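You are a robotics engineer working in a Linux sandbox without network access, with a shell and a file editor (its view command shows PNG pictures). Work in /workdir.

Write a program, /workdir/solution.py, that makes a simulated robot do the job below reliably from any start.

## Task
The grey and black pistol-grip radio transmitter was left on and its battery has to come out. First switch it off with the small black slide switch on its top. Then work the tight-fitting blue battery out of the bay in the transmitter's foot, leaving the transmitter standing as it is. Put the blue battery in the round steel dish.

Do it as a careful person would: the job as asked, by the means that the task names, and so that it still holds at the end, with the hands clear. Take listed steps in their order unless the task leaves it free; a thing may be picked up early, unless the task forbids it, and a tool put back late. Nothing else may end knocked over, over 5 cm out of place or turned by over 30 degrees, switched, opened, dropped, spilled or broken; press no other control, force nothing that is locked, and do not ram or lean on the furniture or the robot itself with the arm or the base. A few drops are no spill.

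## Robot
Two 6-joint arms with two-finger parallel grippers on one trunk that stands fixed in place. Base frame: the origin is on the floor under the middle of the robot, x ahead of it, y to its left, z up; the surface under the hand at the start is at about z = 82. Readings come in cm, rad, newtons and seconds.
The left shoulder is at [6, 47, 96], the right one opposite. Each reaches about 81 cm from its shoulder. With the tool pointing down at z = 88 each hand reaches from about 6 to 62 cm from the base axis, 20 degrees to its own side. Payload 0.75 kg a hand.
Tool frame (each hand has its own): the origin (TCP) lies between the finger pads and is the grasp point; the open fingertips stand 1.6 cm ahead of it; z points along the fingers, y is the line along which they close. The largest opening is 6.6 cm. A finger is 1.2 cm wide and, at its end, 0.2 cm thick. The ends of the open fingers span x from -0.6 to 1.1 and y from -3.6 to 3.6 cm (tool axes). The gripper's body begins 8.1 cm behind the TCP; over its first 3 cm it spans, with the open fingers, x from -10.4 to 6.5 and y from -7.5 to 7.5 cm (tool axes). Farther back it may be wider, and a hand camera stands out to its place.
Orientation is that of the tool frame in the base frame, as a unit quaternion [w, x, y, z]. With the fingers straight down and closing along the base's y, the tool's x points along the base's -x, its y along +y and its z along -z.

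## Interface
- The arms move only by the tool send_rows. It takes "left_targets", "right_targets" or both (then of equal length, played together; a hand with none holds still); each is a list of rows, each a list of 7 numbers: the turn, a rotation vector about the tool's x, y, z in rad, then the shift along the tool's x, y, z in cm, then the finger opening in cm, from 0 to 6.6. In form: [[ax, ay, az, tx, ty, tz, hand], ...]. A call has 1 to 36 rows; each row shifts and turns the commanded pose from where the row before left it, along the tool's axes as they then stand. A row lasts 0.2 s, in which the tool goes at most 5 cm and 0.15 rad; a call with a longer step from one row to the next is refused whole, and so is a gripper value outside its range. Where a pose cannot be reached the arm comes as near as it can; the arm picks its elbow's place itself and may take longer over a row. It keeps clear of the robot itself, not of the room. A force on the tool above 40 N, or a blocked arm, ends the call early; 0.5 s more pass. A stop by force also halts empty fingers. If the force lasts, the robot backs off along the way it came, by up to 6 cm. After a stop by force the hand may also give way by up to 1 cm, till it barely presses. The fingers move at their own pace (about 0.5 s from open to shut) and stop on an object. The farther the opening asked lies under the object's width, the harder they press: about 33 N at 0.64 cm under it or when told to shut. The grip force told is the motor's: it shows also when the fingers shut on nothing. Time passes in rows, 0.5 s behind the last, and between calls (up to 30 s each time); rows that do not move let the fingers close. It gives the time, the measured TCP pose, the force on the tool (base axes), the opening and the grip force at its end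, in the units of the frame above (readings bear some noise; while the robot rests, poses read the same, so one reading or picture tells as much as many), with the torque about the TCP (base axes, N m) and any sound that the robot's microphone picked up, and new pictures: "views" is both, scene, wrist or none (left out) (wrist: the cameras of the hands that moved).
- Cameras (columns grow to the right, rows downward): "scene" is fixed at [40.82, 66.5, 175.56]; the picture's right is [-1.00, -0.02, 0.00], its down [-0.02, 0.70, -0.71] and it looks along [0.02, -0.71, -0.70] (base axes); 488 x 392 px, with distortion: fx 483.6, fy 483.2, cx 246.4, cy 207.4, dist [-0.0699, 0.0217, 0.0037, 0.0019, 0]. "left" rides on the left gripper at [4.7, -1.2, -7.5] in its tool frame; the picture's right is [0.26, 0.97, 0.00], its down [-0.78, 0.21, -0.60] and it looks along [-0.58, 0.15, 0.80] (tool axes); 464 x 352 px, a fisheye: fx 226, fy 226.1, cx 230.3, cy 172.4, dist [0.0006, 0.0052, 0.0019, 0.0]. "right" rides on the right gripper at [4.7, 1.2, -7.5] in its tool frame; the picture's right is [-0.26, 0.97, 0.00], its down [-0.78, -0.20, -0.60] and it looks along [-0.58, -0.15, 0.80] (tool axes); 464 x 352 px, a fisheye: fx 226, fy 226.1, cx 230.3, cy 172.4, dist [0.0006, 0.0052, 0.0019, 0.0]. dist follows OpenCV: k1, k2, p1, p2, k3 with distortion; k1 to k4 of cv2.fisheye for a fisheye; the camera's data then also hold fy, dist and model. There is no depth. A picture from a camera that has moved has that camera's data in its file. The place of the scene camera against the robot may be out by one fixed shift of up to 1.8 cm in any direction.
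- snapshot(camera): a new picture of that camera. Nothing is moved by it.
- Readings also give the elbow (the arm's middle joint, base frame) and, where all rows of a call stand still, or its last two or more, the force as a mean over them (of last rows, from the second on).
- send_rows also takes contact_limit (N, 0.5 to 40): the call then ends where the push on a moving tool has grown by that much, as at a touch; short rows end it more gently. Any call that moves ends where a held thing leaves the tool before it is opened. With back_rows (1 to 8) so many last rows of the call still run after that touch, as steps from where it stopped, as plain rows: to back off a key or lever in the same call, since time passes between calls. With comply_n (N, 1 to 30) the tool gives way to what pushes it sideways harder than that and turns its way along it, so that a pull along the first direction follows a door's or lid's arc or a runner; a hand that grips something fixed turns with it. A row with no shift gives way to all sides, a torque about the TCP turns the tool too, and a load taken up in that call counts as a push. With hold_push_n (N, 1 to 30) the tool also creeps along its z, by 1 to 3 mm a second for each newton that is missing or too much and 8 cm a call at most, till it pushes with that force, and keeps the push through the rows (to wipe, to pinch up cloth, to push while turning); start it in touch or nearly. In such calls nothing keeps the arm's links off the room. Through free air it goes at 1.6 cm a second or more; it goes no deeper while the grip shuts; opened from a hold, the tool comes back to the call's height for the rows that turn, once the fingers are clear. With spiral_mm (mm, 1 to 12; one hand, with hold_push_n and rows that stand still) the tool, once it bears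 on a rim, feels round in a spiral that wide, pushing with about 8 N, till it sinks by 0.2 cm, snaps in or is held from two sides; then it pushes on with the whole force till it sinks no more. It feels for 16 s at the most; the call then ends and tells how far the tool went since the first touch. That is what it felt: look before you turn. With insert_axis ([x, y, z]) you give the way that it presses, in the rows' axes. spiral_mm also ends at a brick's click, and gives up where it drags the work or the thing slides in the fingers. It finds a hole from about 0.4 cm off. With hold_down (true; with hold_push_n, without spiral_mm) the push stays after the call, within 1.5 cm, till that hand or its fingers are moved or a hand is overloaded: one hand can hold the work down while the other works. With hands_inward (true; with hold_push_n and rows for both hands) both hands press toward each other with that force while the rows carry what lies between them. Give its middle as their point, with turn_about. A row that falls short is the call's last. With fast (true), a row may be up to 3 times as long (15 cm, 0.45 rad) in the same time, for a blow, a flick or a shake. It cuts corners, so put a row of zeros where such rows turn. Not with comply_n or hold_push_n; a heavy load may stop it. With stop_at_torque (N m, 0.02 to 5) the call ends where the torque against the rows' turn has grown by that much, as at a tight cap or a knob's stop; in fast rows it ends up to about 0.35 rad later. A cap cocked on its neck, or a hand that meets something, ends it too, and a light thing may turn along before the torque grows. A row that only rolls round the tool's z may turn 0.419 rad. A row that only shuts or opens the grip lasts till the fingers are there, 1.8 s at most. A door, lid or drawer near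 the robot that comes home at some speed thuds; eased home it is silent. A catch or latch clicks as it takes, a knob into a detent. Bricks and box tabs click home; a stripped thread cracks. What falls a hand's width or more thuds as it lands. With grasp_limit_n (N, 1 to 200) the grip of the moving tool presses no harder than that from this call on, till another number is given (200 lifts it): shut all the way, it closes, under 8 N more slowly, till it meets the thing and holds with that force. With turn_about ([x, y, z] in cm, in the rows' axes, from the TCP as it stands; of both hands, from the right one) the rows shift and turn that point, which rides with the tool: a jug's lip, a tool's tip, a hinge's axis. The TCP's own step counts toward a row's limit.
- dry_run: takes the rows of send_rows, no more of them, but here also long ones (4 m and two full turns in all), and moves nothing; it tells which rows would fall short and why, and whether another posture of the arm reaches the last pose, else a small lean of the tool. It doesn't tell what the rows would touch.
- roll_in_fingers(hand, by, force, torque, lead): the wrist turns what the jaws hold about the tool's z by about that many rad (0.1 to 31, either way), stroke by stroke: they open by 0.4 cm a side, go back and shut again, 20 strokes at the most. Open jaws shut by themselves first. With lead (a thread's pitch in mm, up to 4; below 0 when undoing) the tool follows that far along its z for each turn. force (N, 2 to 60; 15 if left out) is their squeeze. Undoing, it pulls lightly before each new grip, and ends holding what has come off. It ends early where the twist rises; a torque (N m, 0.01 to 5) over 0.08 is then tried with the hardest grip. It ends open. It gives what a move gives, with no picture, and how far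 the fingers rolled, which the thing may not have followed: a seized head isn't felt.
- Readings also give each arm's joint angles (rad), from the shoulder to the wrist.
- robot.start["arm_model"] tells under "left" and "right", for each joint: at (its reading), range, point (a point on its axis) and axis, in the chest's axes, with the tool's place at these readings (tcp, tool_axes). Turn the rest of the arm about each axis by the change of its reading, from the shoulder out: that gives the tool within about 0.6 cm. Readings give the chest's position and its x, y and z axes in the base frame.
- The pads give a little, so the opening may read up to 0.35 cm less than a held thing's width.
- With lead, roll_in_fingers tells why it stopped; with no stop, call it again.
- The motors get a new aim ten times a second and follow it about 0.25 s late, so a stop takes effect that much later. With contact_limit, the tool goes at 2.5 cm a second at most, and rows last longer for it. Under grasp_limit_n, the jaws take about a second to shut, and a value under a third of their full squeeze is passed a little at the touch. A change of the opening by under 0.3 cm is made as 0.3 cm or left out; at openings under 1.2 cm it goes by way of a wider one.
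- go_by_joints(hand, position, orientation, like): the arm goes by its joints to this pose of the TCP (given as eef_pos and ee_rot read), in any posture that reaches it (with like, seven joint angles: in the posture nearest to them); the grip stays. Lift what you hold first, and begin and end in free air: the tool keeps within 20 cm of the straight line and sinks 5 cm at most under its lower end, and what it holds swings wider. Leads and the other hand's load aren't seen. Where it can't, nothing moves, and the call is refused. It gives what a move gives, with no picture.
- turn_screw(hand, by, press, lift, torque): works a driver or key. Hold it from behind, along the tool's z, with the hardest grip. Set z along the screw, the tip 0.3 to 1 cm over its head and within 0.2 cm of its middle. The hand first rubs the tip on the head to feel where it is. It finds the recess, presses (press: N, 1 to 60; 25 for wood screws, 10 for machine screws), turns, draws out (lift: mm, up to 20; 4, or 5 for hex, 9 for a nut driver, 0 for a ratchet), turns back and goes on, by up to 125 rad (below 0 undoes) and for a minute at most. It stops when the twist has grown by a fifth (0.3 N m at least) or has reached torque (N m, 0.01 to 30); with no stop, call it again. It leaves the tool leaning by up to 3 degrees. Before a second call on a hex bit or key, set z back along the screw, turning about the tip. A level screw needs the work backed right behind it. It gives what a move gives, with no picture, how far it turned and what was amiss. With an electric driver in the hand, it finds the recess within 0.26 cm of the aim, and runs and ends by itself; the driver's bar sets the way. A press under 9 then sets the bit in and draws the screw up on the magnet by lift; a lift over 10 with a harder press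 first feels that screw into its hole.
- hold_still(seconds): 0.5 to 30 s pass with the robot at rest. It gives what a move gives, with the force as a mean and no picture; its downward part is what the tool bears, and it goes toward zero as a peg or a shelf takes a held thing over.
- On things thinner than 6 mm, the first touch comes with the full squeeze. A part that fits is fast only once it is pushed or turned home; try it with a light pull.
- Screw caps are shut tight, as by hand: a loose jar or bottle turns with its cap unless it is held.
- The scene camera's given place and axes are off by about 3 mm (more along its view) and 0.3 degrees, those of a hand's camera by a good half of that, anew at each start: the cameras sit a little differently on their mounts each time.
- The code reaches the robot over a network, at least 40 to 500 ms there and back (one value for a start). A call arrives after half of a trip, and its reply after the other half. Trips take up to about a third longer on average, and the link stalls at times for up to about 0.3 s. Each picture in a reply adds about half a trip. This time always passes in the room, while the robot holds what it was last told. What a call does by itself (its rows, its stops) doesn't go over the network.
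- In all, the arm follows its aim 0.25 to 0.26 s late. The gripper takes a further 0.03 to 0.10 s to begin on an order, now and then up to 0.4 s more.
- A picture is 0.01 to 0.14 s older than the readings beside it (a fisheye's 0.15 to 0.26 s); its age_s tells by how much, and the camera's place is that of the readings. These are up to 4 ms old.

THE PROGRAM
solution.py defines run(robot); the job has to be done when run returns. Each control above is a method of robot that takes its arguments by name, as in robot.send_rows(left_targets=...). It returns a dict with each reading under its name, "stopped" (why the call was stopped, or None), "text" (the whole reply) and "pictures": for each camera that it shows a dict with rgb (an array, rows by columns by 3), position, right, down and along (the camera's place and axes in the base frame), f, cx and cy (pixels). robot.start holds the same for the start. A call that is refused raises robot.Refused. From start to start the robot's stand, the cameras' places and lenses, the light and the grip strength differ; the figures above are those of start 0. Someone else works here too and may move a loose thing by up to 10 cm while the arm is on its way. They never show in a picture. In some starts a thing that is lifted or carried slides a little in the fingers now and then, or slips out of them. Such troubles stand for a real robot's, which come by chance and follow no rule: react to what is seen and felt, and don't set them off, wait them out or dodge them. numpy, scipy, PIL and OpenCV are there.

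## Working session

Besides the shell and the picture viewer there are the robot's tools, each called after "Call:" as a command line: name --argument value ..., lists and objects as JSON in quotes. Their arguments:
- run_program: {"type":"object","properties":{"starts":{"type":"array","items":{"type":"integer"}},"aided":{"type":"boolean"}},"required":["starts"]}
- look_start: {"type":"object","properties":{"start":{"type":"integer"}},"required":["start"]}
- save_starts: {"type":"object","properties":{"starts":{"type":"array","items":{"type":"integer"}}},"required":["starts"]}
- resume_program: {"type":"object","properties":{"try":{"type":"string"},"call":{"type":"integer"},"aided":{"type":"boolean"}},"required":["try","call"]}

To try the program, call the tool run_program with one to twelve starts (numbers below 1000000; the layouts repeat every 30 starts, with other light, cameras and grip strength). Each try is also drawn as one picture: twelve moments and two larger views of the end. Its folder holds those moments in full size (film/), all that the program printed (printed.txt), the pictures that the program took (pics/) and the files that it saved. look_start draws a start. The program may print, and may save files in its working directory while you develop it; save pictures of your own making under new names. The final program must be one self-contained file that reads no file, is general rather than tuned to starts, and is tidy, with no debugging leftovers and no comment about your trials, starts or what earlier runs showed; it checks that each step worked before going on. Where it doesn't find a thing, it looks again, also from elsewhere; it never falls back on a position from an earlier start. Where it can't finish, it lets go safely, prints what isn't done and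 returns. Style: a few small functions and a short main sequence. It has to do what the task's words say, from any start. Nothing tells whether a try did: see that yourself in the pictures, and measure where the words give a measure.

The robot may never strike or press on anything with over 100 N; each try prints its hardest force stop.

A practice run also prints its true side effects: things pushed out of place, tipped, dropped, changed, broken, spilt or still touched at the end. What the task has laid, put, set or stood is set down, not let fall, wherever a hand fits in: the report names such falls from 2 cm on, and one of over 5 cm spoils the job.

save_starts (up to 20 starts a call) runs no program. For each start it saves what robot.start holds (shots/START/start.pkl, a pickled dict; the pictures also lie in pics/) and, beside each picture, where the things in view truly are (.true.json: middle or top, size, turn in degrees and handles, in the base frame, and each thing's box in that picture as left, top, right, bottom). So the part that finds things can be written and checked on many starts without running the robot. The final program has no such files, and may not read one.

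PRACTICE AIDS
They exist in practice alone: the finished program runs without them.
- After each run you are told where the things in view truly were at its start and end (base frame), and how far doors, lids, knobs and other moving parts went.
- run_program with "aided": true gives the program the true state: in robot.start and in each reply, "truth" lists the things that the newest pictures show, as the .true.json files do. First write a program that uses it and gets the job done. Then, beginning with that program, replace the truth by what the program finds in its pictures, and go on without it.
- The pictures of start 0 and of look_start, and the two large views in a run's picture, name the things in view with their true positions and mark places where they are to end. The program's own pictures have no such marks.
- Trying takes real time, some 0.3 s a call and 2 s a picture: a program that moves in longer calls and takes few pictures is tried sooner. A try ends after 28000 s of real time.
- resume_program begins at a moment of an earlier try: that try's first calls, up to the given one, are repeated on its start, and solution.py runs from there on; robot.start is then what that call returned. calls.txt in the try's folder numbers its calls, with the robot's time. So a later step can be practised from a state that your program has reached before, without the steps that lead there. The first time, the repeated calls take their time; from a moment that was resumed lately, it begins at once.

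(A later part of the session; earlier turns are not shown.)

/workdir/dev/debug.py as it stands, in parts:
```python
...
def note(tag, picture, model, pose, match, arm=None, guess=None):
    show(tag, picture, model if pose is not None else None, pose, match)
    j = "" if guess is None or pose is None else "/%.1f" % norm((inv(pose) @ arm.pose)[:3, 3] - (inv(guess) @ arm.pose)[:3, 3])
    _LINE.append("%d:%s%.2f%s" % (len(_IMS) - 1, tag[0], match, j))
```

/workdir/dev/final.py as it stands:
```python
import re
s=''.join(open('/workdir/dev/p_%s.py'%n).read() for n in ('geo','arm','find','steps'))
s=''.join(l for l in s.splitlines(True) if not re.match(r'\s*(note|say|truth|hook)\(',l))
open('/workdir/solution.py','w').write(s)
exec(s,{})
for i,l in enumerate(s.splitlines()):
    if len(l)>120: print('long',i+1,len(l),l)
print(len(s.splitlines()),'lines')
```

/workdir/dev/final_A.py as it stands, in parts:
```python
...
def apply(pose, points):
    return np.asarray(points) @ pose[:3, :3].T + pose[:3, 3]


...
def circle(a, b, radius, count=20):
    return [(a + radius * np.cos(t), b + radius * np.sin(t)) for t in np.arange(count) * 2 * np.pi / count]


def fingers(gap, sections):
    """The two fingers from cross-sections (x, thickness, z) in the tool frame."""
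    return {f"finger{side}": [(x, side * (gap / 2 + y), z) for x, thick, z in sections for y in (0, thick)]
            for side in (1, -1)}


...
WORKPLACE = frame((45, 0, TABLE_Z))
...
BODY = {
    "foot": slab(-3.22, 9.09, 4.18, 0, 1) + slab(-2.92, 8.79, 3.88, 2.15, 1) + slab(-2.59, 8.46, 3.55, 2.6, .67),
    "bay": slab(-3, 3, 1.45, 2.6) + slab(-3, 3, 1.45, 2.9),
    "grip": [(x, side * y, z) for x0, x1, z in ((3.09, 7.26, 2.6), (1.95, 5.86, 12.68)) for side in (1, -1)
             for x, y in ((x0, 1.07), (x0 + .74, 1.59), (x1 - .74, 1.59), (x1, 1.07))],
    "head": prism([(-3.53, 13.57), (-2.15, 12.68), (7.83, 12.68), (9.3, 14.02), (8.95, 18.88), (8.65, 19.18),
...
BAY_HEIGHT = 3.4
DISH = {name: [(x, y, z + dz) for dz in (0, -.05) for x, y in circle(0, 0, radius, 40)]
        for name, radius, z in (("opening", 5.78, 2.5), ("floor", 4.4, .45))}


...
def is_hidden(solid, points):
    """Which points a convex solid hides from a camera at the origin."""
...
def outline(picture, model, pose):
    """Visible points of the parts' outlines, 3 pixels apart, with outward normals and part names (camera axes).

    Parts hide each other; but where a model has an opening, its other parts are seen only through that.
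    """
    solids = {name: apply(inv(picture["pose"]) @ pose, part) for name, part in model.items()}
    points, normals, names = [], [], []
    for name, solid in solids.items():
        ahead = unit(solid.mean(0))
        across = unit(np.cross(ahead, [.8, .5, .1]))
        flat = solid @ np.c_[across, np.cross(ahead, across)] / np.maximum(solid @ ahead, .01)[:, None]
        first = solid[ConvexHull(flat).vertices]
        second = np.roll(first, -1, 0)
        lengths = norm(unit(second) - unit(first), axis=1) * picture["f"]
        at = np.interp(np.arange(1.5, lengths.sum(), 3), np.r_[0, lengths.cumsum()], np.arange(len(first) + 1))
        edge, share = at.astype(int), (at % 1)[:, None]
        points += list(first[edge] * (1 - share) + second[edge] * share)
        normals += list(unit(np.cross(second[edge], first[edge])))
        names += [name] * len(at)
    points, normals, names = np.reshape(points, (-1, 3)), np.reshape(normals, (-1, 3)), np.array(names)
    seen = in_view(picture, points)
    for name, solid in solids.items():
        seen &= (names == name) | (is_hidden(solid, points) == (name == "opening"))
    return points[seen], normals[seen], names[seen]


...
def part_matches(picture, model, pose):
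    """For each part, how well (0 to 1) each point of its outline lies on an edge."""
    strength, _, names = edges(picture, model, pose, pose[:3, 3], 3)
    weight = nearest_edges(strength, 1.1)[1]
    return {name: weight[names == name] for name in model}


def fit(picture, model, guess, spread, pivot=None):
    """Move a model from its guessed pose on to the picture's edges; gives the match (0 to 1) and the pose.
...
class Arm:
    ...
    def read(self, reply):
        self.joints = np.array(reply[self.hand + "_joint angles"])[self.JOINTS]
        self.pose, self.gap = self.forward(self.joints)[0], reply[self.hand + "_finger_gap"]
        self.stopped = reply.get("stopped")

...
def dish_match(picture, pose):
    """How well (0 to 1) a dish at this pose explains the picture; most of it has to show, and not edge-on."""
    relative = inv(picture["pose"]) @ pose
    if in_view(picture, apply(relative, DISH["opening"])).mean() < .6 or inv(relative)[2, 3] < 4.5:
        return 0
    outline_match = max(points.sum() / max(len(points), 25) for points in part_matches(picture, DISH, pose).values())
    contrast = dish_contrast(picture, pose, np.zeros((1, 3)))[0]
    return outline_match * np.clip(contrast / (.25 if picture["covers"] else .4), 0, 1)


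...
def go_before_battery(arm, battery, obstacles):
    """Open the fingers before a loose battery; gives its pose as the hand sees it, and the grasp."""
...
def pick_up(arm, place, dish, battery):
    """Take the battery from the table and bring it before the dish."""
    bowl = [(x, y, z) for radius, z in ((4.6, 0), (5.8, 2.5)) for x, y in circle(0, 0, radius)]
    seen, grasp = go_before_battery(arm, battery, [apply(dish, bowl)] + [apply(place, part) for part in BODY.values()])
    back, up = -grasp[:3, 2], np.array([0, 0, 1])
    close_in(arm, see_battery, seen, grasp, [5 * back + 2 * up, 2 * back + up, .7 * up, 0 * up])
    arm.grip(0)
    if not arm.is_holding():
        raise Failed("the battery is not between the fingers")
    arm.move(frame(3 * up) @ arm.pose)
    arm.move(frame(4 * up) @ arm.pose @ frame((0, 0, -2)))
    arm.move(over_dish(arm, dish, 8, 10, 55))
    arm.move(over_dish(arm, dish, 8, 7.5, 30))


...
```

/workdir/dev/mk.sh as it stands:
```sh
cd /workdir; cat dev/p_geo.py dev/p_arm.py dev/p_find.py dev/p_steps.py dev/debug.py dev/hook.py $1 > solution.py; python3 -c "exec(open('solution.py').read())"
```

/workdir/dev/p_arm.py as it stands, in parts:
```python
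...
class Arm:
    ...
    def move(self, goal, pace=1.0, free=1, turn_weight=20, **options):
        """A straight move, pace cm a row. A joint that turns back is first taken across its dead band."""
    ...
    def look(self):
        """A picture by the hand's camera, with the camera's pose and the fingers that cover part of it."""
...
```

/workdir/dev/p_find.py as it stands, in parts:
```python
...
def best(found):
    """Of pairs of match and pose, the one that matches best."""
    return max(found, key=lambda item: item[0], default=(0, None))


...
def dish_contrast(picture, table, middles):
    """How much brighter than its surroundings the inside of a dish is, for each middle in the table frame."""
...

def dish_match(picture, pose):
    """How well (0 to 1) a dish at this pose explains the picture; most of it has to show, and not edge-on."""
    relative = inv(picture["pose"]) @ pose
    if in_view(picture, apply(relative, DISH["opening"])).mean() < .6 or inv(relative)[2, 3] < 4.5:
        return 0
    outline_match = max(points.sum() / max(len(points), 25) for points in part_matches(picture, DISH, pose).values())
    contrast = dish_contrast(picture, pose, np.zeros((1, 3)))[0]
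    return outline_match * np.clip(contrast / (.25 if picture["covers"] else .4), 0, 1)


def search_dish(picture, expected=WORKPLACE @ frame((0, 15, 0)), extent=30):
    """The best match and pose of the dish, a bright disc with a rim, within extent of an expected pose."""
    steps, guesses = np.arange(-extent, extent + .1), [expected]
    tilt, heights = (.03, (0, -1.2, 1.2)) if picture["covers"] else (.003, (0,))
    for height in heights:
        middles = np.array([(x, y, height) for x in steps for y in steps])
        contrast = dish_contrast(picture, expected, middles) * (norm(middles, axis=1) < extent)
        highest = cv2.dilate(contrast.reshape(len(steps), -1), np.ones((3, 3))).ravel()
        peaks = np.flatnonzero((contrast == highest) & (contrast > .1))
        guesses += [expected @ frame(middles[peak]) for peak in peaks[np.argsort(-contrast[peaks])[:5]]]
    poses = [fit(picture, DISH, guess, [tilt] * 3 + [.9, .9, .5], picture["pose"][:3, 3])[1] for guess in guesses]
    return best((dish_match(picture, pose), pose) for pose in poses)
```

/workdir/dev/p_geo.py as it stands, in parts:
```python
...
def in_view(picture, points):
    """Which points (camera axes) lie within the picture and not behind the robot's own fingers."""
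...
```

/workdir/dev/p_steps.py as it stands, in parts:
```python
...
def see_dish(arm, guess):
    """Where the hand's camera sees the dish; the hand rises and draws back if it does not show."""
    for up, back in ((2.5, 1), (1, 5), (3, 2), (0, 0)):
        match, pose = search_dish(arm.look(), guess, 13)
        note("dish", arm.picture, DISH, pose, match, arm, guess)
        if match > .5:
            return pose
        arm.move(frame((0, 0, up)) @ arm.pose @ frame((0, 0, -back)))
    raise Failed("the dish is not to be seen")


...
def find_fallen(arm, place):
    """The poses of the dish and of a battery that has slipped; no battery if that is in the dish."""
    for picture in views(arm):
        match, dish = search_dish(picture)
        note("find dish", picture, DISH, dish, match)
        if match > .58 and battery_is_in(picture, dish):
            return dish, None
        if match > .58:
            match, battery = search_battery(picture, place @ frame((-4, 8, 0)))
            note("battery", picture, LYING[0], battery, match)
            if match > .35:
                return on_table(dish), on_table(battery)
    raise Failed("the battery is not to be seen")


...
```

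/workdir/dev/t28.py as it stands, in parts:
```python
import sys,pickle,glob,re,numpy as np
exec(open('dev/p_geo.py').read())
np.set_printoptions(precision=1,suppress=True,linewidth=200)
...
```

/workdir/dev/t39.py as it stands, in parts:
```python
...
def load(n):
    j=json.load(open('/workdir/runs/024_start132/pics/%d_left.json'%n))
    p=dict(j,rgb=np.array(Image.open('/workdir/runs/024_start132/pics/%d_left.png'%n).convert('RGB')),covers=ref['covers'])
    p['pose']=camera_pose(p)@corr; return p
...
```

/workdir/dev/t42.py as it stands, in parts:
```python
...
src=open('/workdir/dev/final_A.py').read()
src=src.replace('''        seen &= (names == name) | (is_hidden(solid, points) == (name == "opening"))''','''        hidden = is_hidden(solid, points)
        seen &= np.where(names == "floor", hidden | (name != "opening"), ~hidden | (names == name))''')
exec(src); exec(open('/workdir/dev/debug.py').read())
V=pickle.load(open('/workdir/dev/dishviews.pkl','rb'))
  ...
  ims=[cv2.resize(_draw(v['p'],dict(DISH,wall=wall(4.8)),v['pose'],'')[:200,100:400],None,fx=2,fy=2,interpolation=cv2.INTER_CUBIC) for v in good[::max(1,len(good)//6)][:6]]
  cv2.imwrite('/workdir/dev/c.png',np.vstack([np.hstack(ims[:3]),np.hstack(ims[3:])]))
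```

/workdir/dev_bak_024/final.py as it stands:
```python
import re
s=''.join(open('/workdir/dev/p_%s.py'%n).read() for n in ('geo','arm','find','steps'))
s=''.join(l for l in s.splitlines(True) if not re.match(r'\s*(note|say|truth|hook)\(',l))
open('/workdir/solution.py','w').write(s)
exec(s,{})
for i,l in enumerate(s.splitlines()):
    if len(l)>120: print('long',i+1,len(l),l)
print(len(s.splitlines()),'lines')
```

```bash
cd /workdir && python3 - <<'E'
import re
p='dev/p_geo.py'; s=open(p).read()
old='''DISH = {name: [(x, y, z + dz) for dz in (0, -.05) for x, y in circle(0, 0, radius, 40)]
        for name, radius, z in (("opening", 5.78, 2.5), ("floor", 4.4, .45))}
'''
new='''DISH = {"opening": cone((5.78, 2.5), (5.78, 2.45)), "floor": cone((4.4, .45), (4.4, .4)),
        "wall": cone((5.78, 2.45), (5.2, .65))}
'''
assert old in s; s=s.replace(old,new)
old='''def fingers(gap, sections):'''
new='''def cone(*rings):
    """An upright round solid from the radius and the height of its ends."""
    return [(x, y, z) for radius, z in rings for x, y in circle(0, 0, radius, 40)]


def fingers(gap, sections):'''
s=s.replace(old,new)
old='''        seen &= (names == name) | (is_hidden(solid, points) == (name == "opening"))'''
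new='''        hidden = is_hidden(solid, points)
        seen &= np.where(names == "floor", hidden | (name != "opening"), ~hidden | (names == name))'''
assert old in s; s=s.replace(old,new)
old="Parts hide each other; but where a model has an opening, its other parts are seen only through that."
assert old in s; s=s.replace(old,"Parts hide each other; but a floor is seen through the model's opening, and only there.")
open(p,'w').write(s)
p='dev/p_find.py'; s=open(p).read()
old='''    outline_match = max(points.sum() / max(len(points), 25) for points in part_matches(picture, DISH, pose).values())
'''
new='''    opening, floor, wall = part_matches(picture, DISH, pose).values()
    outline_match = max(points.sum() / max(len(points), 25) for points in (np.r_[opening, wall], floor))
'''
assert old in s; s=s.replace(old,new)
open(p,'w').write(s)
p='dev/p_steps.py'; s=open(p).read()
old='''    bowl = [(x, y, z) for radius, z in ((4.6, 0), (5.8, 2.5)) for x, y in circle(0, 0, radius)]
    seen, grasp = go_before_battery(arm, battery, [apply(dish, bowl)] + [apply(place, part) for part in BODY.values()])
'''
new='''    obstacles = [apply(dish, DISH["wall"])] + [apply(place, part) for part in BODY.values()]
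    seen, grasp = go_before_battery(arm, battery, obstacles)
'''
assert old in s; s=s.replace(old,new)
open(p,'w').write(s)
E
python3 dev/final.py
cat > dev/t44.py <<'E'
import os; os.environ['OMP_NUM_THREADS']=os.environ['OPENBLAS_NUM_THREADS']='1'
import pickle,sys,json,numpy as np,cv2
from multiprocessing import Pool
from PIL import Image
cv2.setNumThreads(1)
N={}; exec(open('/workdir/solution.py').read(),N)
O={}; exec(open('/workdir/dev/final_A.py').read(),O)
frame=N['frame']; inv=np.linalg.inv; norm=np.linalg.norm
V=pickle.load(open('/workdir/dev/dishviews.pkl','rb'))
ref=[v for v in V if v['run']=='025_start132' and v['i']==27][0]['p']; corr=inv(N['camera_pose'](ref))@ref['pose']
for n,g in ((135,(50.85,13.19,79.56)),(140,(50.74,13.42,80.22)),(143,(52.99,15.08,80.34))):
    j=json.load(open('/workdir/runs/024_start132/pics/%d_left.json'%n))
    p=dict(j,rgb=np.array(Image.open('/workdir/runs/024_start132/pics/%d_left.png'%n).convert('RGB')),covers=ref['covers']); p['pose']=N['camera_pose'](p)@corr
    V.append(dict(run='024_132',i=n,p=p,pose=None,m=0,prev=frame(g,np.radians([-5,1.2,3])),t=None))
def guess(v): return v['prev'] if v['prev'] is not None else v['t']@frame((0,18,0))
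def job(k):
    v=V[k]; g=guess(v); rng=np.random.default_rng(k)
    g2=g@frame(rng.normal(0,[3,3,.5]),rng.normal(0,[.015,.015,0]))
    return [O['search_dish'](v['p'],g,13) if v['pose'] is None else (v['m'],v['pose']),N['search_dish'](v['p'],g,13),N['search_dish'](v['p'],g2,13)]
if __name__=='__main__':
    with Pool(2) as P: R=P.map(job,range(len(V)))
    pickle.dump(R,open('/workdir/dev/dishres.pkl','wb'))
E
time python3 dev/t44.py
```

```text
866 lines
Still running in the background as job /tmp/bash_jobs.1000/295f4321c827 (pid 7507).
```

```bash
tail -n 30 /tmp/bash_jobs.1000/295f4321c827/stderr
```

```text
    result = (True, func(*args, **kwds))
                    ~~~~^^^^^^^^^^^^^^^
    return list(map(*args))
  File "/workdir/dev/t44.py", line 17, in job
    v=V[k]; g=guess(v); rng=np.random.default_rng(k)
              ~~~~~^^^
  File "/workdir/dev/t44.py", line 15, in guess
    def guess(v): return v['prev'] if v['prev'] is not None else v['t']@frame((0,18,0))
                                                                 ~~~~~~^~~~~~~~~~~~~~~~
ValueError: matmul: Input operand 0 does not have enough dimensions (has 0, gufunc core with signature (n?,k),(k,m?)->(n?,m?) requires 1)
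"""

The above exception was the direct cause of the following exception:

Traceback (most recent call last):
  File "/workdir/dev/t44.py", line 21, in <module>
    with Pool(2) as P: R=P.map(job,range(len(V)))
                         ~~~~~^^^^^^^^^^^^^^^^^^^
ValueError: matmul: Input operand 0 does not have enough dimensions (has 0, gufunc core with signature (n?,k),(k,m?)->(n?,m?) requires 1)

real	13m0.551s
user	23m22.149s
sys	0m50.531s
```

```bash
cd /workdir && sed -i "s/^def guess(v):.*/def guess(v): return v['prev'] if v['prev'] is not None else v['pose'] if v['t'] is None else v['t']@frame((0,18,0))/" dev/t44.py && time python3 dev/t44.py
```

```text
Still running in the background as job /tmp/bash_jobs.1000/a19d1a6fe49d (pid 7616).
```

```bash
cd /workdir && cat > dev/t45.py <<'E'
import sys
__name__='x'; exec(open('/workdir/dev/t44.py').read())
R=pickle.load(open('/workdir/dev/dishres.pkl','rb'))
np.set_printoptions(precision=1,suppress=True)
m=np.array([[r[0] for r in x] for x in R]); print('match pct old/new/pert',np.percentile(m,[0,2,5,10,50],axis=0).round(2).tolist())
d1=np.array([norm((x[0][1]-x[1][1])[:3,3]) for x in R]); d2=np.array([norm((x[2][1]-x[1][1])[:3,3]) for x in R])
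print('old vs new',np.percentile(d1,[50,90,95,99,100]).round(2),'new vs pert',np.percentile(d2,[50,90,95,99,100]).round(2))
for k,x in enumerate(R):
    if d1[k]>2 or d2[k]>1.2 or m[k,1:].min()<.5: print(k,V[k]['run'],V[k]['i'],m[k].round(2).tolist(),round(d1[k],1),round(d2[k],1),(inv(x[1][1])@V[k]['p']['pose'])[:3,3])
E
python3 dev/t45.py
```

```text
match pct old/new/pert [[0.0, 0.0, 0.0], [0.61, 0.5, 0.49], [0.69, 0.63, 0.58], [0.71, 0.7, 0.69], [0.81, 0.76, 0.76]]
old vs new [ 0.1  0.5  0.8  3.9 11.6] new vs pert [ 0.   0.2  0.4  4.9 11.8]
12 015_start38 36 [0.0, 0.15, 0.07] 11.6 2.8 [-20.6  12.    5.9]
13 015_start38 37 [0.0, 0.0, 0.0] 3.1 11.8 [-18.3   1.1   8.7]
17 015_start38 41 [0.71, 0.0, 0.69] 0.7 1.4 [-14.8  -2.2   6.7]
19 015_start38 43 [0.0, 0.31, 0.33] 0.8 0.3 [-10.9  -3.3   7.5]
20 015_start38 44 [0.0, 0.0, 0.0] 0.0 2.5 [-10.8  -2.3  10.7]
71 016_start110 25 [0.82, 0.59, 0.49] 5.2 0.4 [-15.1  -8.9   5.3]
77 016_start111 23 [0.88, 0.69, 0.53] 0.3 4.2 [-16.9 -12.9   6.4]
90 017_start102 28 [0.63, 0.55, 0.56] 4.4 0.1 [-14.3  -0.1   5.7]
95 017_start105 26 [0.82, 0.74, 0.62] 0.1 3.4 [-16.5 -11.7   6.2]
105 018_start102 26 [0.83, 0.66, 0.5] 0.1 5.1 [-16.8 -12.3   6.1]
106 018_start102 27 [0.77, 0.72, 0.72] 2.7 0.0 [-15.5  -5.7   5.4]
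121 018_start3 30 [0.79, 0.55, 0.71] 3.7 3.6 [-14.8  -9.6   5.3]
126 018_start6 22 [0.85, 0.77, 0.57] 0.8 4.7 [-17.2 -12.2   6.8]
239 023_start119 25 [0.81, 0.74, 0.49] 0.1 4.9 [-17.  -12.7   7.5]
267 025_start132 25 [0.81, 0.73, 0.72] 2.6 0.2 [-17.3 -12.3   5.9]
269 025_start132 27 [0.53, 0.49, 0.55] 0.9 0.0 [-13.7  -0.4   5. ]
274 024_132 140 [0.74, 0.51, 0.0] 0.5 6.2 [-19.2  -8.7   6.4]
275 024_132 143 [0.65, 0.53, 0.49] 1.0 0.2 [-13.1  -1.2   4.9]
```

```bash
cd /workdir && cat > dev/t46.py <<'E'
import sys
__name__='x'; exec(open('/workdir/dev/t44.py').read())
R=pickle.load(open('/workdir/dev/dishres.pkl','rb'))
exec(open('/workdir/dev/debug.py').read(),N)
ims=[]
for a in sys.argv[1:]:
    k,w=map(int,a.split(':'))
    im=cv2.resize(N['_draw'](V[k]['p'],N['DISH'],R[k][w][1],'')[10:190,130:464],None,fx=1.4,fy=1.4,interpolation=cv2.INTER_CUBIC)
    cv2.putText(im,'%s %.2f'%(a,R[k][w][0]),(5,20),0,.6,(0,0,255),2); ims.append(im)
ims+=[ims[0]*0]*(-len(ims)%4)
cv2.imwrite('/workdir/dev/c.png',np.vstack([np.hstack(ims[i:i+4]) for i in range(0,len(ims),4)]))
E
python3 dev/t46.py 71:0 71:1 90:1 121:1 274:1 275:1 269:1 17:1 77:2 105:2 126:2 239:2
```

```text
(no output)
```

View /workdir/dev/c.png

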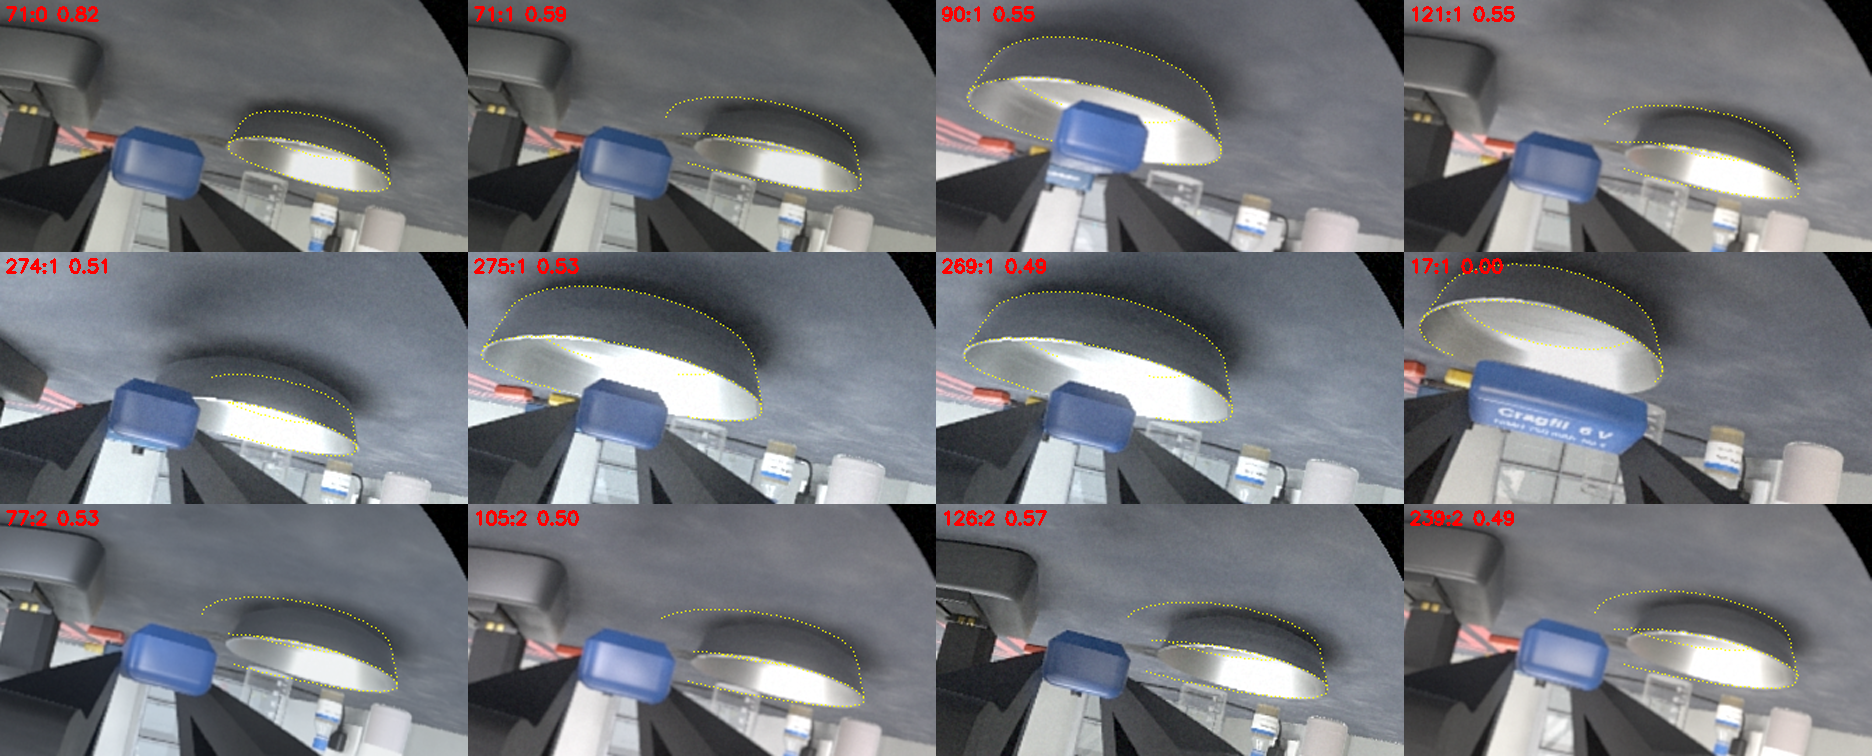

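```bash
cd /workdir && python3 - <<'E'
p='dev/p_find.py'; s=open(p).read()
old=s[s.index('def search_dish('):]
old=old[:old.index('\n\n\n')] if '\n\n\n' in old else old
print(old)
new='''def fit_dish(picture, guesses):
    """The best match and pose of the dish from these guesses."""
    spread = [.03 if picture["covers"] else .003] * 3 + [.9, .9, .5]
    poses = [fit(picture, DISH, guess, spread, picture["pose"][:3, 3])[1] for guess in guesses]
    return best((dish_match(picture, pose), pose) for pose in poses)


def search_dish(picture, expected=WORKPLACE @ frame((0, 15, 0)), extent=30):
    """The best match and pose of the dish, a bright disc with a rim, within extent of an expected pose."""
    steps, guesses = np.arange(-extent, extent + .1), [expected]
    for height in (0, -1.2, 1.2) if picture["covers"] else (0,):
        middles = np.array([(x, y, height) for x in steps for y in steps])
        contrast = dish_contrast(picture, expected, middles) * (norm(middles, axis=1) < extent)
        highest = cv2.dilate(contrast.reshape(len(steps), -1), np.ones((3, 3))).ravel()
        peaks = np.flatnonzero((contrast == highest) & (contrast > .1))
        guesses += [expected @ frame(middles[peak]) for peak in peaks[np.argsort(-contrast[peaks])[:5]]]
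    match, pose = fit_dish(picture, guesses)
    if not picture["covers"]:
        return match, pose
    # From low down, the outline nearly fits at other distances too.
    rim = apply(pose, (0, 0, 2.5))
    others = [rim + share * (rim - picture["pose"][:3, 3]) for share in (-.3, -.15, .15, .3)]
    guesses = [frame(other - apply(expected, (0, 0, 2.5))) @ expected for other in others]
    return best([(match, pose), fit_dish(picture, guesses)])'''
s=s.replace(old.rstrip('\n'),new)
s=s.replace('np.clip(contrast / (.25 if picture["covers"] else .4), 0, 1)','np.clip(contrast / (.15 if picture["covers"] else .4), 0, 1)')
open(p,'w').write(s)
E
python3 dev/final.py; cp dev/dishres.pkl dev/dishres1.pkl
cat > dev/t47.py <<'E'
__name__='x'; exec(open('/workdir/dev/t44.py').read())
R=pickle.load(open('/workdir/dev/dishres1.pkl','rb'))
K=[12,13,17,19,20,71,77,90,95,105,106,121,126,239,267,269,274,275]
for k in K:
    x=job(k); R[k]=x
    print(k,[round(r[0],2) for r in x],[(inv(r[1])@V[k]['p']['pose'])[:3,3].round(1).tolist() for r in x[1:]],round(float(N['dish_contrast'](V[k]['p'],x[1][1],np.zeros((1,3)))[0]),2),flush=True)
pickle.dump(R,open('/workdir/dev/dishres.pkl','wb'))
E
time python3 dev/t47.py
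```

```text
def search_dish(picture, expected=WORKPLACE @ frame((0, 15, 0)), extent=30):
    """The best match and pose of the dish, a bright disc with a rim, within extent of an expected pose."""
    steps, guesses = np.arange(-extent, extent + .1), [expected]
    tilt, heights = (.03, (0, -1.2, 1.2)) if picture["covers"] else (.003, (0,))
    for height in heights:
        middles = np.array([(x, y, height) for x in steps for y in steps])
        contrast = dish_contrast(picture, expected, middles) * (norm(middles, axis=1) < extent)
        highest = cv2.dilate(contrast.reshape(len(steps), -1), np.ones((3, 3))).ravel()
        peaks = np.flatnonzero((contrast == highest) & (contrast > .1))
        guesses += [expected @ frame(middles[peak]) for peak in peaks[np.argsort(-contrast[peaks])[:5]]]
    poses = [fit(picture, DISH, guess, [tilt] * 3 + [.9, .9, .5], picture["pose"][:3, 3])[1] for guess in guesses]
    return best((dish_match(picture, pose), pose) for pose in poses)

878 lines
12 [0, np.float64(0.24), np.float64(0.12)] [[-20.6, 12.0, 5.9], [-18.4, 10.5, 5.1]] 0.1
13 [0, 0, 0] [[-18.3, 1.1, 8.7], [-24.6, 11.1, 7.9]] 0.0
17 [np.float64(0.71), 0, np.float64(0.69)] [[-14.8, -2.2, 6.7], [-16.1, -3.1, 6.6]] 0.59
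19 [0, np.float64(0.31), np.float64(0.33)] [[-10.9, -3.3, 7.5], [-10.9, -3.8, 7.8]] 0.62
20 [0, 0, 0] [[-10.8, -2.3, 10.7], [-10.8, -4.6, 9.3]] 0.64
71 [np.float64(0.82), np.float64(0.59), np.float64(0.56)] [[-15.1, -8.9, 5.3], [-14.7, -9.2, 5.3]] 0.5
77 [np.float64(0.88), np.float64(0.7), np.float64(0.53)] [[-16.8, -12.4, 6.2], [-14.6, -9.5, 5.1]] 0.74
90 [np.float64(0.63), np.float64(0.74), np.float64(0.74)] [[-14.3, -0.1, 5.7], [-14.3, -0.4, 5.7]] 0.19
95 [np.float64(0.82), np.float64(0.74), np.float64(0.62)] [[-16.5, -11.7, 6.2], [-14.8, -8.8, 5.1]] 0.81
105 [np.float64(0.83), np.float64(0.66), np.float64(0.52)] [[-16.8, -12.3, 6.1], [-14.0, -8.7, 4.8]] 0.71
106 [np.float64(0.77), np.float64(0.72), np.float64(0.72)] [[-15.5, -5.7, 5.4], [-15.5, -5.6, 5.4]] 0.77
121 [np.float64(0.79), np.float64(0.55), np.float64(0.71)] [[-14.8, -9.6, 5.3], [-16.6, -12.7, 6.4]] 0.51
126 [np.float64(0.85), np.float64(0.77), np.float64(0.58)] [[-17.2, -12.2, 6.8], [-14.4, -8.9, 5.3]] 0.67
239 [np.float64(0.81), np.float64(0.74), np.float64(0.73)] [[-17.0, -12.7, 7.5], [-17.6, -11.7, 7.4]] 0.65
267 [np.float64(0.81), np.float64(0.73), np.float64(0.72)] [[-17.3, -12.3, 5.9], [-17.0, -12.4, 5.8]] 0.62
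269 [np.float64(0.53), np.float64(0.76), np.float64(0.77)] [[-13.7, -0.4, 5.0], [-13.7, -0.1, 5.0]] 0.16
274 [np.float64(0.74), np.float64(0.51), 0] [[-19.2, -8.7, 6.4], [-14.9, -4.5, 4.6]] 0.56
275 [np.float64(0.65), np.float64(0.74), np.float64(0.73)] [[-13.1, -1.2, 4.9], [-13.0, -0.7, 4.8]] 0.18
real	1m51.058s
user	1m38.495s
sys	0m3.639s
```

```bash
cd /workdir && python3 - <<'E'
p='dev/p_find.py'; s=open(p).read()
a=s.index('def fit_dish('); b=s.index('    return best([(match, pose), fit_dish(picture, guesses)])')+len('    return best([(match, pose), fit_dish(picture, guesses)])')
new='''def search_dish(picture, expected=WORKPLACE @ frame((0, 15, 0)), extent=30):
    """The best match and pose of the dish, a bright disc with a rim, within extent of an expected pose."""
    steps, guesses = np.arange(-extent, extent + .1), [expected]
    tilt, heights = (.03, (0, -1.2, 1.2)) if picture["covers"] else (.003, (0,))
    for height in heights:
        middles = np.array([(x, y, height) for x in steps for y in steps])
        contrast = dish_contrast(picture, expected, middles) * (norm(middles, axis=1) < extent)
        highest = cv2.dilate(contrast.reshape(len(steps), -1), np.ones((3, 3))).ravel()
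        peaks = np.flatnonzero((contrast == highest) & (contrast > .1))
        guesses += [expected @ frame(middles[peak]) for peak in peaks[np.argsort(-contrast[peaks])[:5]]]
    poses = [fit(picture, DISH, guess, [tilt] * 3 + [.9, .9, .5], picture["pose"][:3, 3])[1] for guess in guesses]
    return best((dish_match(picture, pose), pose) for pose in poses)'''
s=s[:a]+new+s[b:]
open(p,'w').write(s)
E
python3 dev/final.py; cp dev/dishres1.pkl dev/dishres.pkl; diff dev/final_A.py solution.py
cat > dev/t48.py <<'E'
__name__='x'; exec(open('/workdir/dev/t44.py').read())
R=pickle.load(open('/workdir/dev/dishres1.pkl','rb'))
rows=[]
for k,x in enumerate(R):
    p=V[k]['p']; pose=x[1][1]; m=N['dish_match'](p,pose); pm=N['part_matches'](p,N['DISH'],pose)
    rows.append((m,k,V[k]['run'],V[k]['i'],len(p['covers']),(inv(pose)@p['pose'])[:3,3].round(0).tolist(),[round(float(v.mean()),2) if len(v) else None for v in pm.values()]))
rows.sort()
for r in rows[:26]: print(round(r[0],2),*r[1:])
print(np.percentile([r[0] for r in rows],[10,25,50,75]).round(2))
E
python3 dev/t48.py
```

```text
866 lines
106a107,111
> def cone(*rings):
>     """An upright round solid from the radius and the height of its ends."""
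>     return [(x, y, z) for radius, z in rings for x, y in circle(0, 0, radius, 40)]
> 
> 
143,144c148,149
< DISH = {name: [(x, y, z + dz) for dz in (0, -.05) for x, y in circle(0, 0, radius, 40)]
<         for name, radius, z in (("opening", 5.78, 2.5), ("floor", 4.4, .45))}
---
> DISH = {"opening": cone((5.78, 2.5), (5.78, 2.45)), "floor": cone((4.4, .45), (4.4, .4)),
>         "wall": cone((5.78, 2.45), (5.2, .65))}
173c178
<     Parts hide each other; but where a model has an opening, its other parts are seen only through that.
---
>     Parts hide each other; but a floor is seen through the model's opening, and only there.
192c197,198
<         seen &= (names == name) | (is_hidden(solid, points) == (name == "opening"))
---
>         hidden = is_hidden(solid, points)
>         seen &= np.where(names == "floor", hidden | (name != "opening"), ~hidden | (names == name))
491c497,498
<     outline_match = max(points.sum() / max(len(points), 25) for points in part_matches(picture, DISH, pose).values())
---
>     opening, floor, wall = part_matches(picture, DISH, pose).values()
>     outline_match = max(points.sum() / max(len(points), 25) for points in (np.r_[opening, wall], floor))
493c500
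<     return outline_match * np.clip(contrast / (.25 if picture["covers"] else .4), 0, 1)
---
>     return outline_match * np.clip(contrast / (.15 if picture["covers"] else .4), 0, 1)
776,777c783,784
<     bowl = [(x, y, z) for radius, z in ((4.6, 0), (5.8, 2.5)) for x, y in circle(0, 0, radius)]
<     seen, grasp = go_before_battery(arm, battery, [apply(dish, bowl)] + [apply(place, part) for part in BODY.values()])
---
>     obstacles = [apply(dish, DISH["wall"])] + [apply(place, part) for part in BODY.values()]
>     seen, grasp = go_before_battery(arm, battery, obstacles)
0 13 015_start38 37 3 [-18.0, 1.0, 9.0] [0.52, 0.21, 0.25]
0 17 015_start38 41 3 [-15.0, -2.0, 7.0] [0.73, 0.29, 0.75]
0 20 015_start38 44 3 [-11.0, -2.0, 11.0] [0.78, 0.2, 0.78]
0.24 12 015_start38 36 3 [-21.0, 12.0, 6.0] [0.45, None, 0.2]
0.31 19 015_start38 43 3 [-11.0, -3.0, 8.0] [0.21, 0.12, 0.43]
0.51 274 024_132 140 3 [-19.0, -9.0, 6.0] [0.68, 0.1, 0.26]
0.55 121 018_start3 30 3 [-15.0, -10.0, 5.0] [0.7, 0.54, 0.32]
0.57 91 017_start102 29 3 [-10.0, 1.0, 5.0] [0.55, 0.33, 0.6]
0.58 14 015_start38 38 3 [-32.0, 1.0, 15.0] [0.82, 0.2, 0.36]
0.59 71 016_start110 25 3 [-15.0, -9.0, 5.0] [0.68, 0.64, 0.29]
0.64 15 015_start38 39 3 [-27.0, -1.0, 12.0] [0.74, 0.35, 0.54]
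0.65 88 017_start102 26 3 [-17.0, -12.0, 6.0] [0.82, 0.33, 0.36]
0.66 105 018_start102 26 3 [-17.0, -12.0, 6.0] [0.83, 0.37, 0.38]
0.66 124 018_start3 33 3 [-10.0, -2.0, 8.0] [0.7, 0.09, 0.62]
0.67 224 023_start116 29 3 [-10.0, -1.0, 8.0] [0.69, 0.09, 0.63]
0.67 148 021_start1 29 3 [-17.0, -2.0, 6.0] [0.7, 0.2, 0.64]
0.68 123 018_start3 32 3 [-13.0, -1.0, 7.0] [0.66, 0.04, 0.71]
0.68 185 022_start3 32 3 [-10.0, -2.0, 9.0] [0.68, 0.1, 0.68]
0.68 223 023_start116 28 3 [-13.0, -1.0, 7.0] [0.69, 0.04, 0.66]
0.69 190 022_start4 30 3 [-10.0, -1.0, 8.0] [0.7, 0.14, 0.68]
0.69 209 023_start114 24 3 [-17.0, -12.0, 7.0] [0.79, 0.24, 0.54]
0.69 77 016_start111 23 3 [-17.0, -13.0, 6.0] [0.87, 0.46, 0.42]
0.69 37 016_start102 49 3 [-15.0, -1.0, 7.0] [0.69, 0.22, 0.7]
0.7 36 016_start102 48 3 [-13.0, -1.0, 6.0] [0.69, 0.15, 0.71]
0.7 145 021_start1 26 3 [-17.0, -13.0, 7.0] [0.86, 0.38, 0.43]
0.7 152 021_start1 33 3 [-16.0, -4.0, 6.0] [0.77, 0.2, 0.61]
[0.71 0.73 0.76 0.8 ]
```

```bash
cd /workdir && cat > dev/t49.py <<'E'
__name__='x'; exec(open('/workdir/dev/t44.py').read())
import glob
R=pickle.load(open('/workdir/dev/dishres1.pkl','rb'))
for k in (12,13,17,19,20): print(k,N['in_view'](V[k]['p'],N['apply'](inv(V[k]['p']['pose'])@R[k][1][1],N['DISH']['opening'])).mean())
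S=[]
for d in sorted(glob.glob('/workdir/runs/0*')):
    if int(d.split('/')[-1][:3])<12: continue
    try: LOG,C=pickle.load(open(d+'/log.pkl','rb'))
    except Exception: continue
    S+=[(d.split('/')[-1],i,l[1],l[3],l[4]) for i,l in enumerate(LOG) if l[0]=='find dish']
print(len(S))
def job2(k):
    r,i,p,pose,m=S[k]; m2,pose2=N['search_dish'](p); pm=N['part_matches'](p,N['DISH'],pose2)
    return (round(float(m2),2),round(float(m),2),r,i,len(p['covers']),pose2[:3,3].round(1).tolist(),round(float(norm((pose-pose2)[:3,3])),1),round(float(np.r_[pm['opening'],pm['wall']].mean()),2),round(float(pm['floor'].mean()),2) if len(pm['floor']) else None)
with Pool(2) as P: out=sorted(P.map(job2,range(len(S))))
for o in out[:14]: print(*o)
print('match',np.percentile([o[0] for o in out],[10,50,90]),'shift',np.percentile([o[6] for o in out if o[0]>.5],[50,90,100]),'rim only',np.percentile([o[7] for o in out if o[0]>.5],[0,10,50]))
E
time python3 dev/t49.py
```

```text
12 0.625
13 0.4
17 0.5875
19 0.6
20 0.5125
306Traceback (most recent call last):
  File "/workdir/dev/t49.py", line 15, in <module>
    with Pool(2) as P: out=sorted(P.map(job2,range(len(S))))
                                  ~~~~~^^^^^^^^^^^^^^^^^^^^
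    return self._map_async(func, iterable, mapstar, chunksize).get()
           ~~~~~~~~~~~~~~~~~~~~~~~~~~~~~~~~~~~~~~~~~~~~~~~~~~~~~~~^^
    raise self._value
    put(task)
    ~~~^^^^^^
    self._send_bytes(_ForkingPickler.dumps(obj))
                     ~~~~~~~~~~~~~~~~~~~~~^^^^^
    cls(buf, protocol).dump(obj)
    ~~~~~~~~~~~~~~~~~~~~~~~^^^^^
_pickle.PicklingError: Can't pickle <function job2 at 0x7f3e02a272e0>: import of module 'x' failed

real	0m6.027s
user	0m1.633s
sys	0m1.523s
```

```bash
cd /workdir && sed -i "s/^import glob/import glob; __name__='__main__'/; s/^print(len(S))/import collections; print(len(S),collections.Counter(s[0] for s in S).most_common(6)); S=[s for s in S if sum(t[0]==s[0] for t in S)<9]; print(len(S))/" dev/t49.py && time python3 dev/t49.py
```

```text
12 0.625
13 0.4
17 0.5875
19 0.6
20 0.5125
306 [('021_start1', 61), ('012_start23', 17), ('014_start29', 13), ('014_start32', 13), ('015_start15', 13), ('012_start24', 9)]
153
0.26 0.33 013_start23 29 0 [53.0, 2.4, 82.4] 0.4 0.46 0.01
0.39 0.49 022_start4 13 0 [45.5, 18.8, 81.3] 0.1 0.39 0.46
0.39 0.53 021_start4 12 0 [45.5, 18.7, 81.3] 0.1 0.39 0.44
0.4 0.22 021_start4 11 0 [42.6, 2.3, 81.1] 20.6 0.47 0.26
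0.4 0.23 022_start4 12 0 [42.6, 2.4, 81.1] 20.6 0.48 0.3
0.48 0.48 023_start116 12 0 [54.9, 14.5, 81.3] 7.8 0.49 0.07
0.48 0.53 023_start113 13 0 [46.5, 17.1, 83.1] 0.1 0.61 0.23
0.48 0.55 023_start113 12 0 [46.8, 18.7, 81.9] 2.1 0.62 0.25
0.49 0.38 023_start116 13 0 [54.8, 14.5, 81.2] 7.8 0.52 0.07
0.55 0.64 025_start132 12 0 [52.3, 12.8, 82.5] 0.1 0.54 0.55
0.58 0.64 018_start3 14 0 [51.4, 11.6, 81.8] 0.3 0.55 0.72
0.58 0.64 022_start3 13 0 [51.4, 11.6, 81.8] 0.3 0.55 0.72
0.59 0.6 022_start4 14 2 [47.8, 16.6, 83.2] 0.2 0.52 0.59
0.61 0.61 021_start4 13 2 [47.8, 16.5, 83.2] 0.5 0.54 0.61
match [0.622 0.73  0.8  ] shift [0.1  0.87 3.  ] rim only [0.44  0.553 0.7  ]
real	1m9.210s
user	2m2.590s
sys	0m1.859s
```

```bash
cd /workdir && python3 - <<'E'
p='dev/p_geo.py'; s=open(p).read()
old=s[s.index('DISH = {"opening"'):s.index('(5.2, .65))}\n')+len('(5.2, .65))}\n')]
new='''DISH_FROM_ABOVE = {"opening": cone((5.78, 2.5), (5.78, 2.45)), "floor": cone((4.4, .45), (4.4, .4))}
DISH = {"rim": DISH_FROM_ABOVE["opening"], "wall": cone((5.78, 2.45), (5.2, .65))}
'''
s=s.replace(old,new)
new='''        seen &= (names == name) | (is_hidden(solid, points) == (name == "opening"))'''
old='''        hidden = is_hidden(solid, points)
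        seen &= np.where(names == "floor", hidden | (name != "opening"), ~hidden | (names == name))'''
assert old in s; s=s.replace(old,new)
s=s.replace("Parts hide each other; but a floor is seen through the model's opening, and only there.","Parts hide each other; but where a model has an opening, its other parts are seen only through that.")
open(p,'w').write(s)
p='dev/p_find.py'; s=open(p).read()
a=s.index('def dish_match('); b=s.index('def search_dish(')
s=s[:a]+'''def dish_match(picture, model, pose):
    """How well (0 to 1) a dish at this pose explains the picture; half of it has to show, and not edge-on.

    From above, either its opening or its floor may stand out; from the side, rim and wall both have to fit.
    """
    relative = inv(picture["pose"]) @ pose
    if in_view(picture, apply(relative, DISH["rim"])).mean() < (.5 if model is DISH else .6) or inv(relative)[2, 3] < 4.5:
        return 0
    matches = [points.sum() / max(len(points), 25) for points in part_matches(picture, model, pose).values()]
    contrast = dish_contrast(picture, pose, np.zeros((1, 3)))[0]
    outline_match, full_contrast = (np.mean(matches), .15) if model is DISH else (max(matches), .4)
    return outline_match * np.clip(contrast / full_contrast, 0, 1)


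'''+s[b:]
s=s.replace('def search_dish(picture, expected=WORKPLACE','def search_dish(picture, model=DISH_FROM_ABOVE, expected=WORKPLACE')
s=s.replace('poses = [fit(picture, DISH, guess,','poses = [fit(picture, model, guess,').replace('dish_match(picture, pose), pose','dish_match(picture, model, pose), pose')
open(p,'w').write(s)
p='dev/p_steps.py'; s=open(p).read()
old='''        match, pose = search_dish(arm.look(), guess, 13)'''
assert old in s; s=s.replace(old,'''        match, pose = search_dish(arm.look(), DISH, guess, 13)''')
old='''        if match > .5:
            return pose
        arm.move(frame((0, 0, up))'''
assert old in s; s=s.replace(old,old.replace('> .5:','> .6:'))
s=s.replace('note("find dish", picture, DISH,','note("find dish", picture, DISH_FROM_ABOVE,')
open(p,'w').write(s)
E
python3 dev/final.py
sed -i "s/N\['search_dish'\](v\['p'\],g,13),N\['search_dish'\](v\['p'\],g2,13)/N['search_dish'](v['p'],N['DISH'],g,13),N['search_dish'](v['p'],N['DISH'],g2,13)/" dev/t44.py
cat > dev/t50.py <<'E'
__name__='x'; exec(open('/workdir/dev/t44.py').read())
import glob
for d in sorted(glob.glob('/workdir/runs/0*')):
    if int(d.split('/')[-1][:3])<12: continue
    try: LOG,C=pickle.load(open(d+'/log.pkl','rb'))
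    except Exception: continue
    L=[(i,l) for i,l in enumerate(LOG) if l[0]=='find dish' and l[1]['covers']][:3]
    for i,l in L: print(d[-14:],i,round(l[4],2),l[3][:3,3].round(0),round(float(N['dish_contrast'](l[1],l[3],np.zeros((1,3)))[0]),2))
E
python3 dev/t50.py
```

```text
long 497 122     if in_view(picture, apply(relative, DISH["rim"])).mean() < (.5 if model is DISH else .6) or inv(relative)[2, 3] < 4.5:
868 lines
ns/012_start23 29 0.65 [47. 20. 83.] 0.58
ns/012_start23 37 0.67 [47. 20. 83.] 0.58
ns/012_start23 45 0.7 [47. 20. 83.] 0.58
ns/013_start23 30 0.7 [48. 20. 82.] 0.59
ns/015_start29 31 0.77 [48. 15. 83.] 0.78
ns/015_start37 15 0.76 [48. 20. 83.] 0.81
ns/015_start37 28 0.65 [48. 20. 83.] 0.81
ns/015_start37 32 0.66 [48. 20. 83.] 0.8
s/016_start102 36 0.78 [51. 13. 82.] 0.82
uns/021_start1 38 0.78 [67. 23. 81.] 0.69
uns/021_start1 42 0.78 [67. 23. 81.] 0.71
uns/021_start1 45 0.8 [65. 22. 83.] 0.58
uns/021_start4 13 0.61 [48. 17. 84.] 0.69
uns/022_start4 14 0.6 [48. 17. 83.] 0.68
s/023_start113 14 0.71 [48. 19. 82.] 0.72
s/023_start116 14 0.66 [46. 14. 82.] 0.71
```

```bash
cd /workdir && sed -i 's/mean() < (.5 if model is DISH else .6) or/mean() < .55 or/; s/half of it has to show/most of it has to show/' dev/p_find.py && python3 dev/final.py && cat runs/021_start1/printed.txt | cut -c1-150 | head -12; time python3 dev/t44.py
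```

```text
868 lines
move_battery: the hand does not get to the dish
  STOP 139 send_rows stopped in row 8 (left hand): the force on the tool changed by as much as was asked; the commanded pose now lies on the row's lin
move_battery: the battery is not to be seen
move_battery: the battery is not to be seen
move_battery: the battery is not to be seen
move_battery: the battery is not to be seen
move_battery: the battery is not to be seen
move_battery: the battery is not to be seen
Not done: the battery is not in the dish (move_battery failed again and again).
calls 310 time [428.7]
Still running in the background as job /tmp/bash_jobs.1000/97c80d994f03 (pid 7973).
```

```bash
cd /workdir && sed -i 's/m\[k,1:\].min()<.5:/m[k,1:].min()<.62:/' dev/t45.py && python3 dev/t45.py; grep -n "d0\|droop\|slip\|T " runs/021_start1/detail.txt | cut -c1-140 | head -24
```

```text
match pct old/new/pert [[0.0, 0.0, 0.13], [0.61, 0.42, 0.39], [0.69, 0.66, 0.66], [0.71, 0.7, 0.7], [0.81, 0.76, 0.76]]
old vs new [ 0.1  0.5  0.9  5.  11.6] new vs pert [0.  0.1 0.3 5.5 9.1]
12 015_start38 36 [0.0, 0.07, 0.13] 11.6 2.5 [-20.2  11.9   6. ]
13 015_start38 37 [0.0, 0.0, 0.26] 2.3 6.2 [-19.5   0.8   8.8]
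14 015_start38 38 [0.75, 0.59, 0.59] 0.5 0.2 [-31.7   2.4  14.8]
19 015_start38 43 [0.0, 0.38, 0.33] 0.7 1.3 [-10.6  -3.2   7.9]
20 015_start38 44 [0.0, 0.23, 0.22] 6.2 7.4 [-15.6  -7.   12.3]
71 016_start110 25 [0.82, 0.46, 0.45] 6.3 0.0 [-14.2  -8.5   5.1]
77 016_start111 23 [0.88, 0.63, 0.49] 0.3 4.1 [-16.9 -12.9   6.4]
88 017_start102 26 [0.83, 0.0, 0.59] 1.8 1.8 [-17.7 -12.6   4.9]
90 017_start102 28 [0.63, 0.73, 0.73] 4.4 0.0 [-14.3  -0.1   5.7]
91 017_start102 29 [0.61, 0.35, 0.34] 4.6 4.9 [-14.5  -0.2   5.6]
105 018_start102 26 [0.83, 0.5, 0.45] 4.5 0.9 [-14.3  -8.6   4.8]
106 018_start102 27 [0.77, 0.7, 0.71] 2.7 0.1 [-15.5  -5.7   5.4]
121 018_start3 30 [0.79, 0.49, 0.69] 4.0 4.0 [-14.5  -9.3   5.4]
145 021_start1 26 [0.86, 0.64, 0.3] 0.3 9.1 [-17.2 -13.3   6.8]
267 025_start132 25 [0.81, 0.71, 0.7] 2.7 0.2 [-17.3 -12.3   6. ]
274 024_132 140 [0.74, 0.46, 0.73] 0.3 5.2 [-19.3  -8.8   6.6]
20:23:f0.77/0.5   T staged  switch[0.0] mitter[[49.9, -0.2, 95.1], 1.0, 0] attery[[31.6, 24.5, 82.7], -32.0, 1]
21:  T upright  switch[0.0] mitter[[49.9, -0.2, 95.1], 1.0, 0] attery[[40.2, 6.3, 86.7], 4.0, 79]
22:26:d0.86/0.5 27:d0.87/0.2 28:d0.78/3.3 29:d0.69/3.0 30:d0.76/2.8 31:d0.78/2.8 32:d0.76/2.7 33:d0.77/2.9 34:d0.75/3.2   T trouble  switch[
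23:36:f0.00 37:f0.00 38:f0.78 39:r0.67/0.5 40:f0.00 41:f0.00 42:f0.78 43:b0.00 44:f0.00 45:f0.80 46:b0.00 47:f0.20 48:f0.69 49:b0.00   T tro
24:51:f0.00 52:f0.00 53:f0.77 54:r0.67/0.6 55:f0.00 56:f0.00 57:f0.78 58:b0.00 59:f0.00 60:f0.77 61:b0.00 62:f0.15 63:f0.69 64:b0.00   T tro
25:66:f0.00 67:f0.00 68:f0.81 69:r0.67/0.6 70:f0.00 71:f0.00 72:f0.78 73:b0.00 74:f0.00 75:f0.77 76:b0.00 77:f0.22 78:f0.68 79:b0.00   T tro
26:81:f0.00 82:f0.00 83:f0.80 84:r0.67/0.6 85:f0.00 86:f0.00 87:f0.75 88:b0.00 89:f0.00 90:f0.76 91:b0.00 92:f0.21 93:f0.70 94:b0.00   T tro
27:96:f0.00 97:f0.00 98:f0.77 99:r0.67/0.6 100:f0.00 101:f0.00 102:f0.75 103:b0.00 104:f0.00 105:f0.76 106:b0.00 107:f0.24 108:f0.68 109:b0.
28:111:f0.00 112:f0.00 113:f0.78 114:r0.67/0.6 115:f0.00 116:f0.00 117:f0.75 118:b0.00 119:f0.00 120:f0.76 121:b0.00 122:f0.20 123:f0.70 124
```

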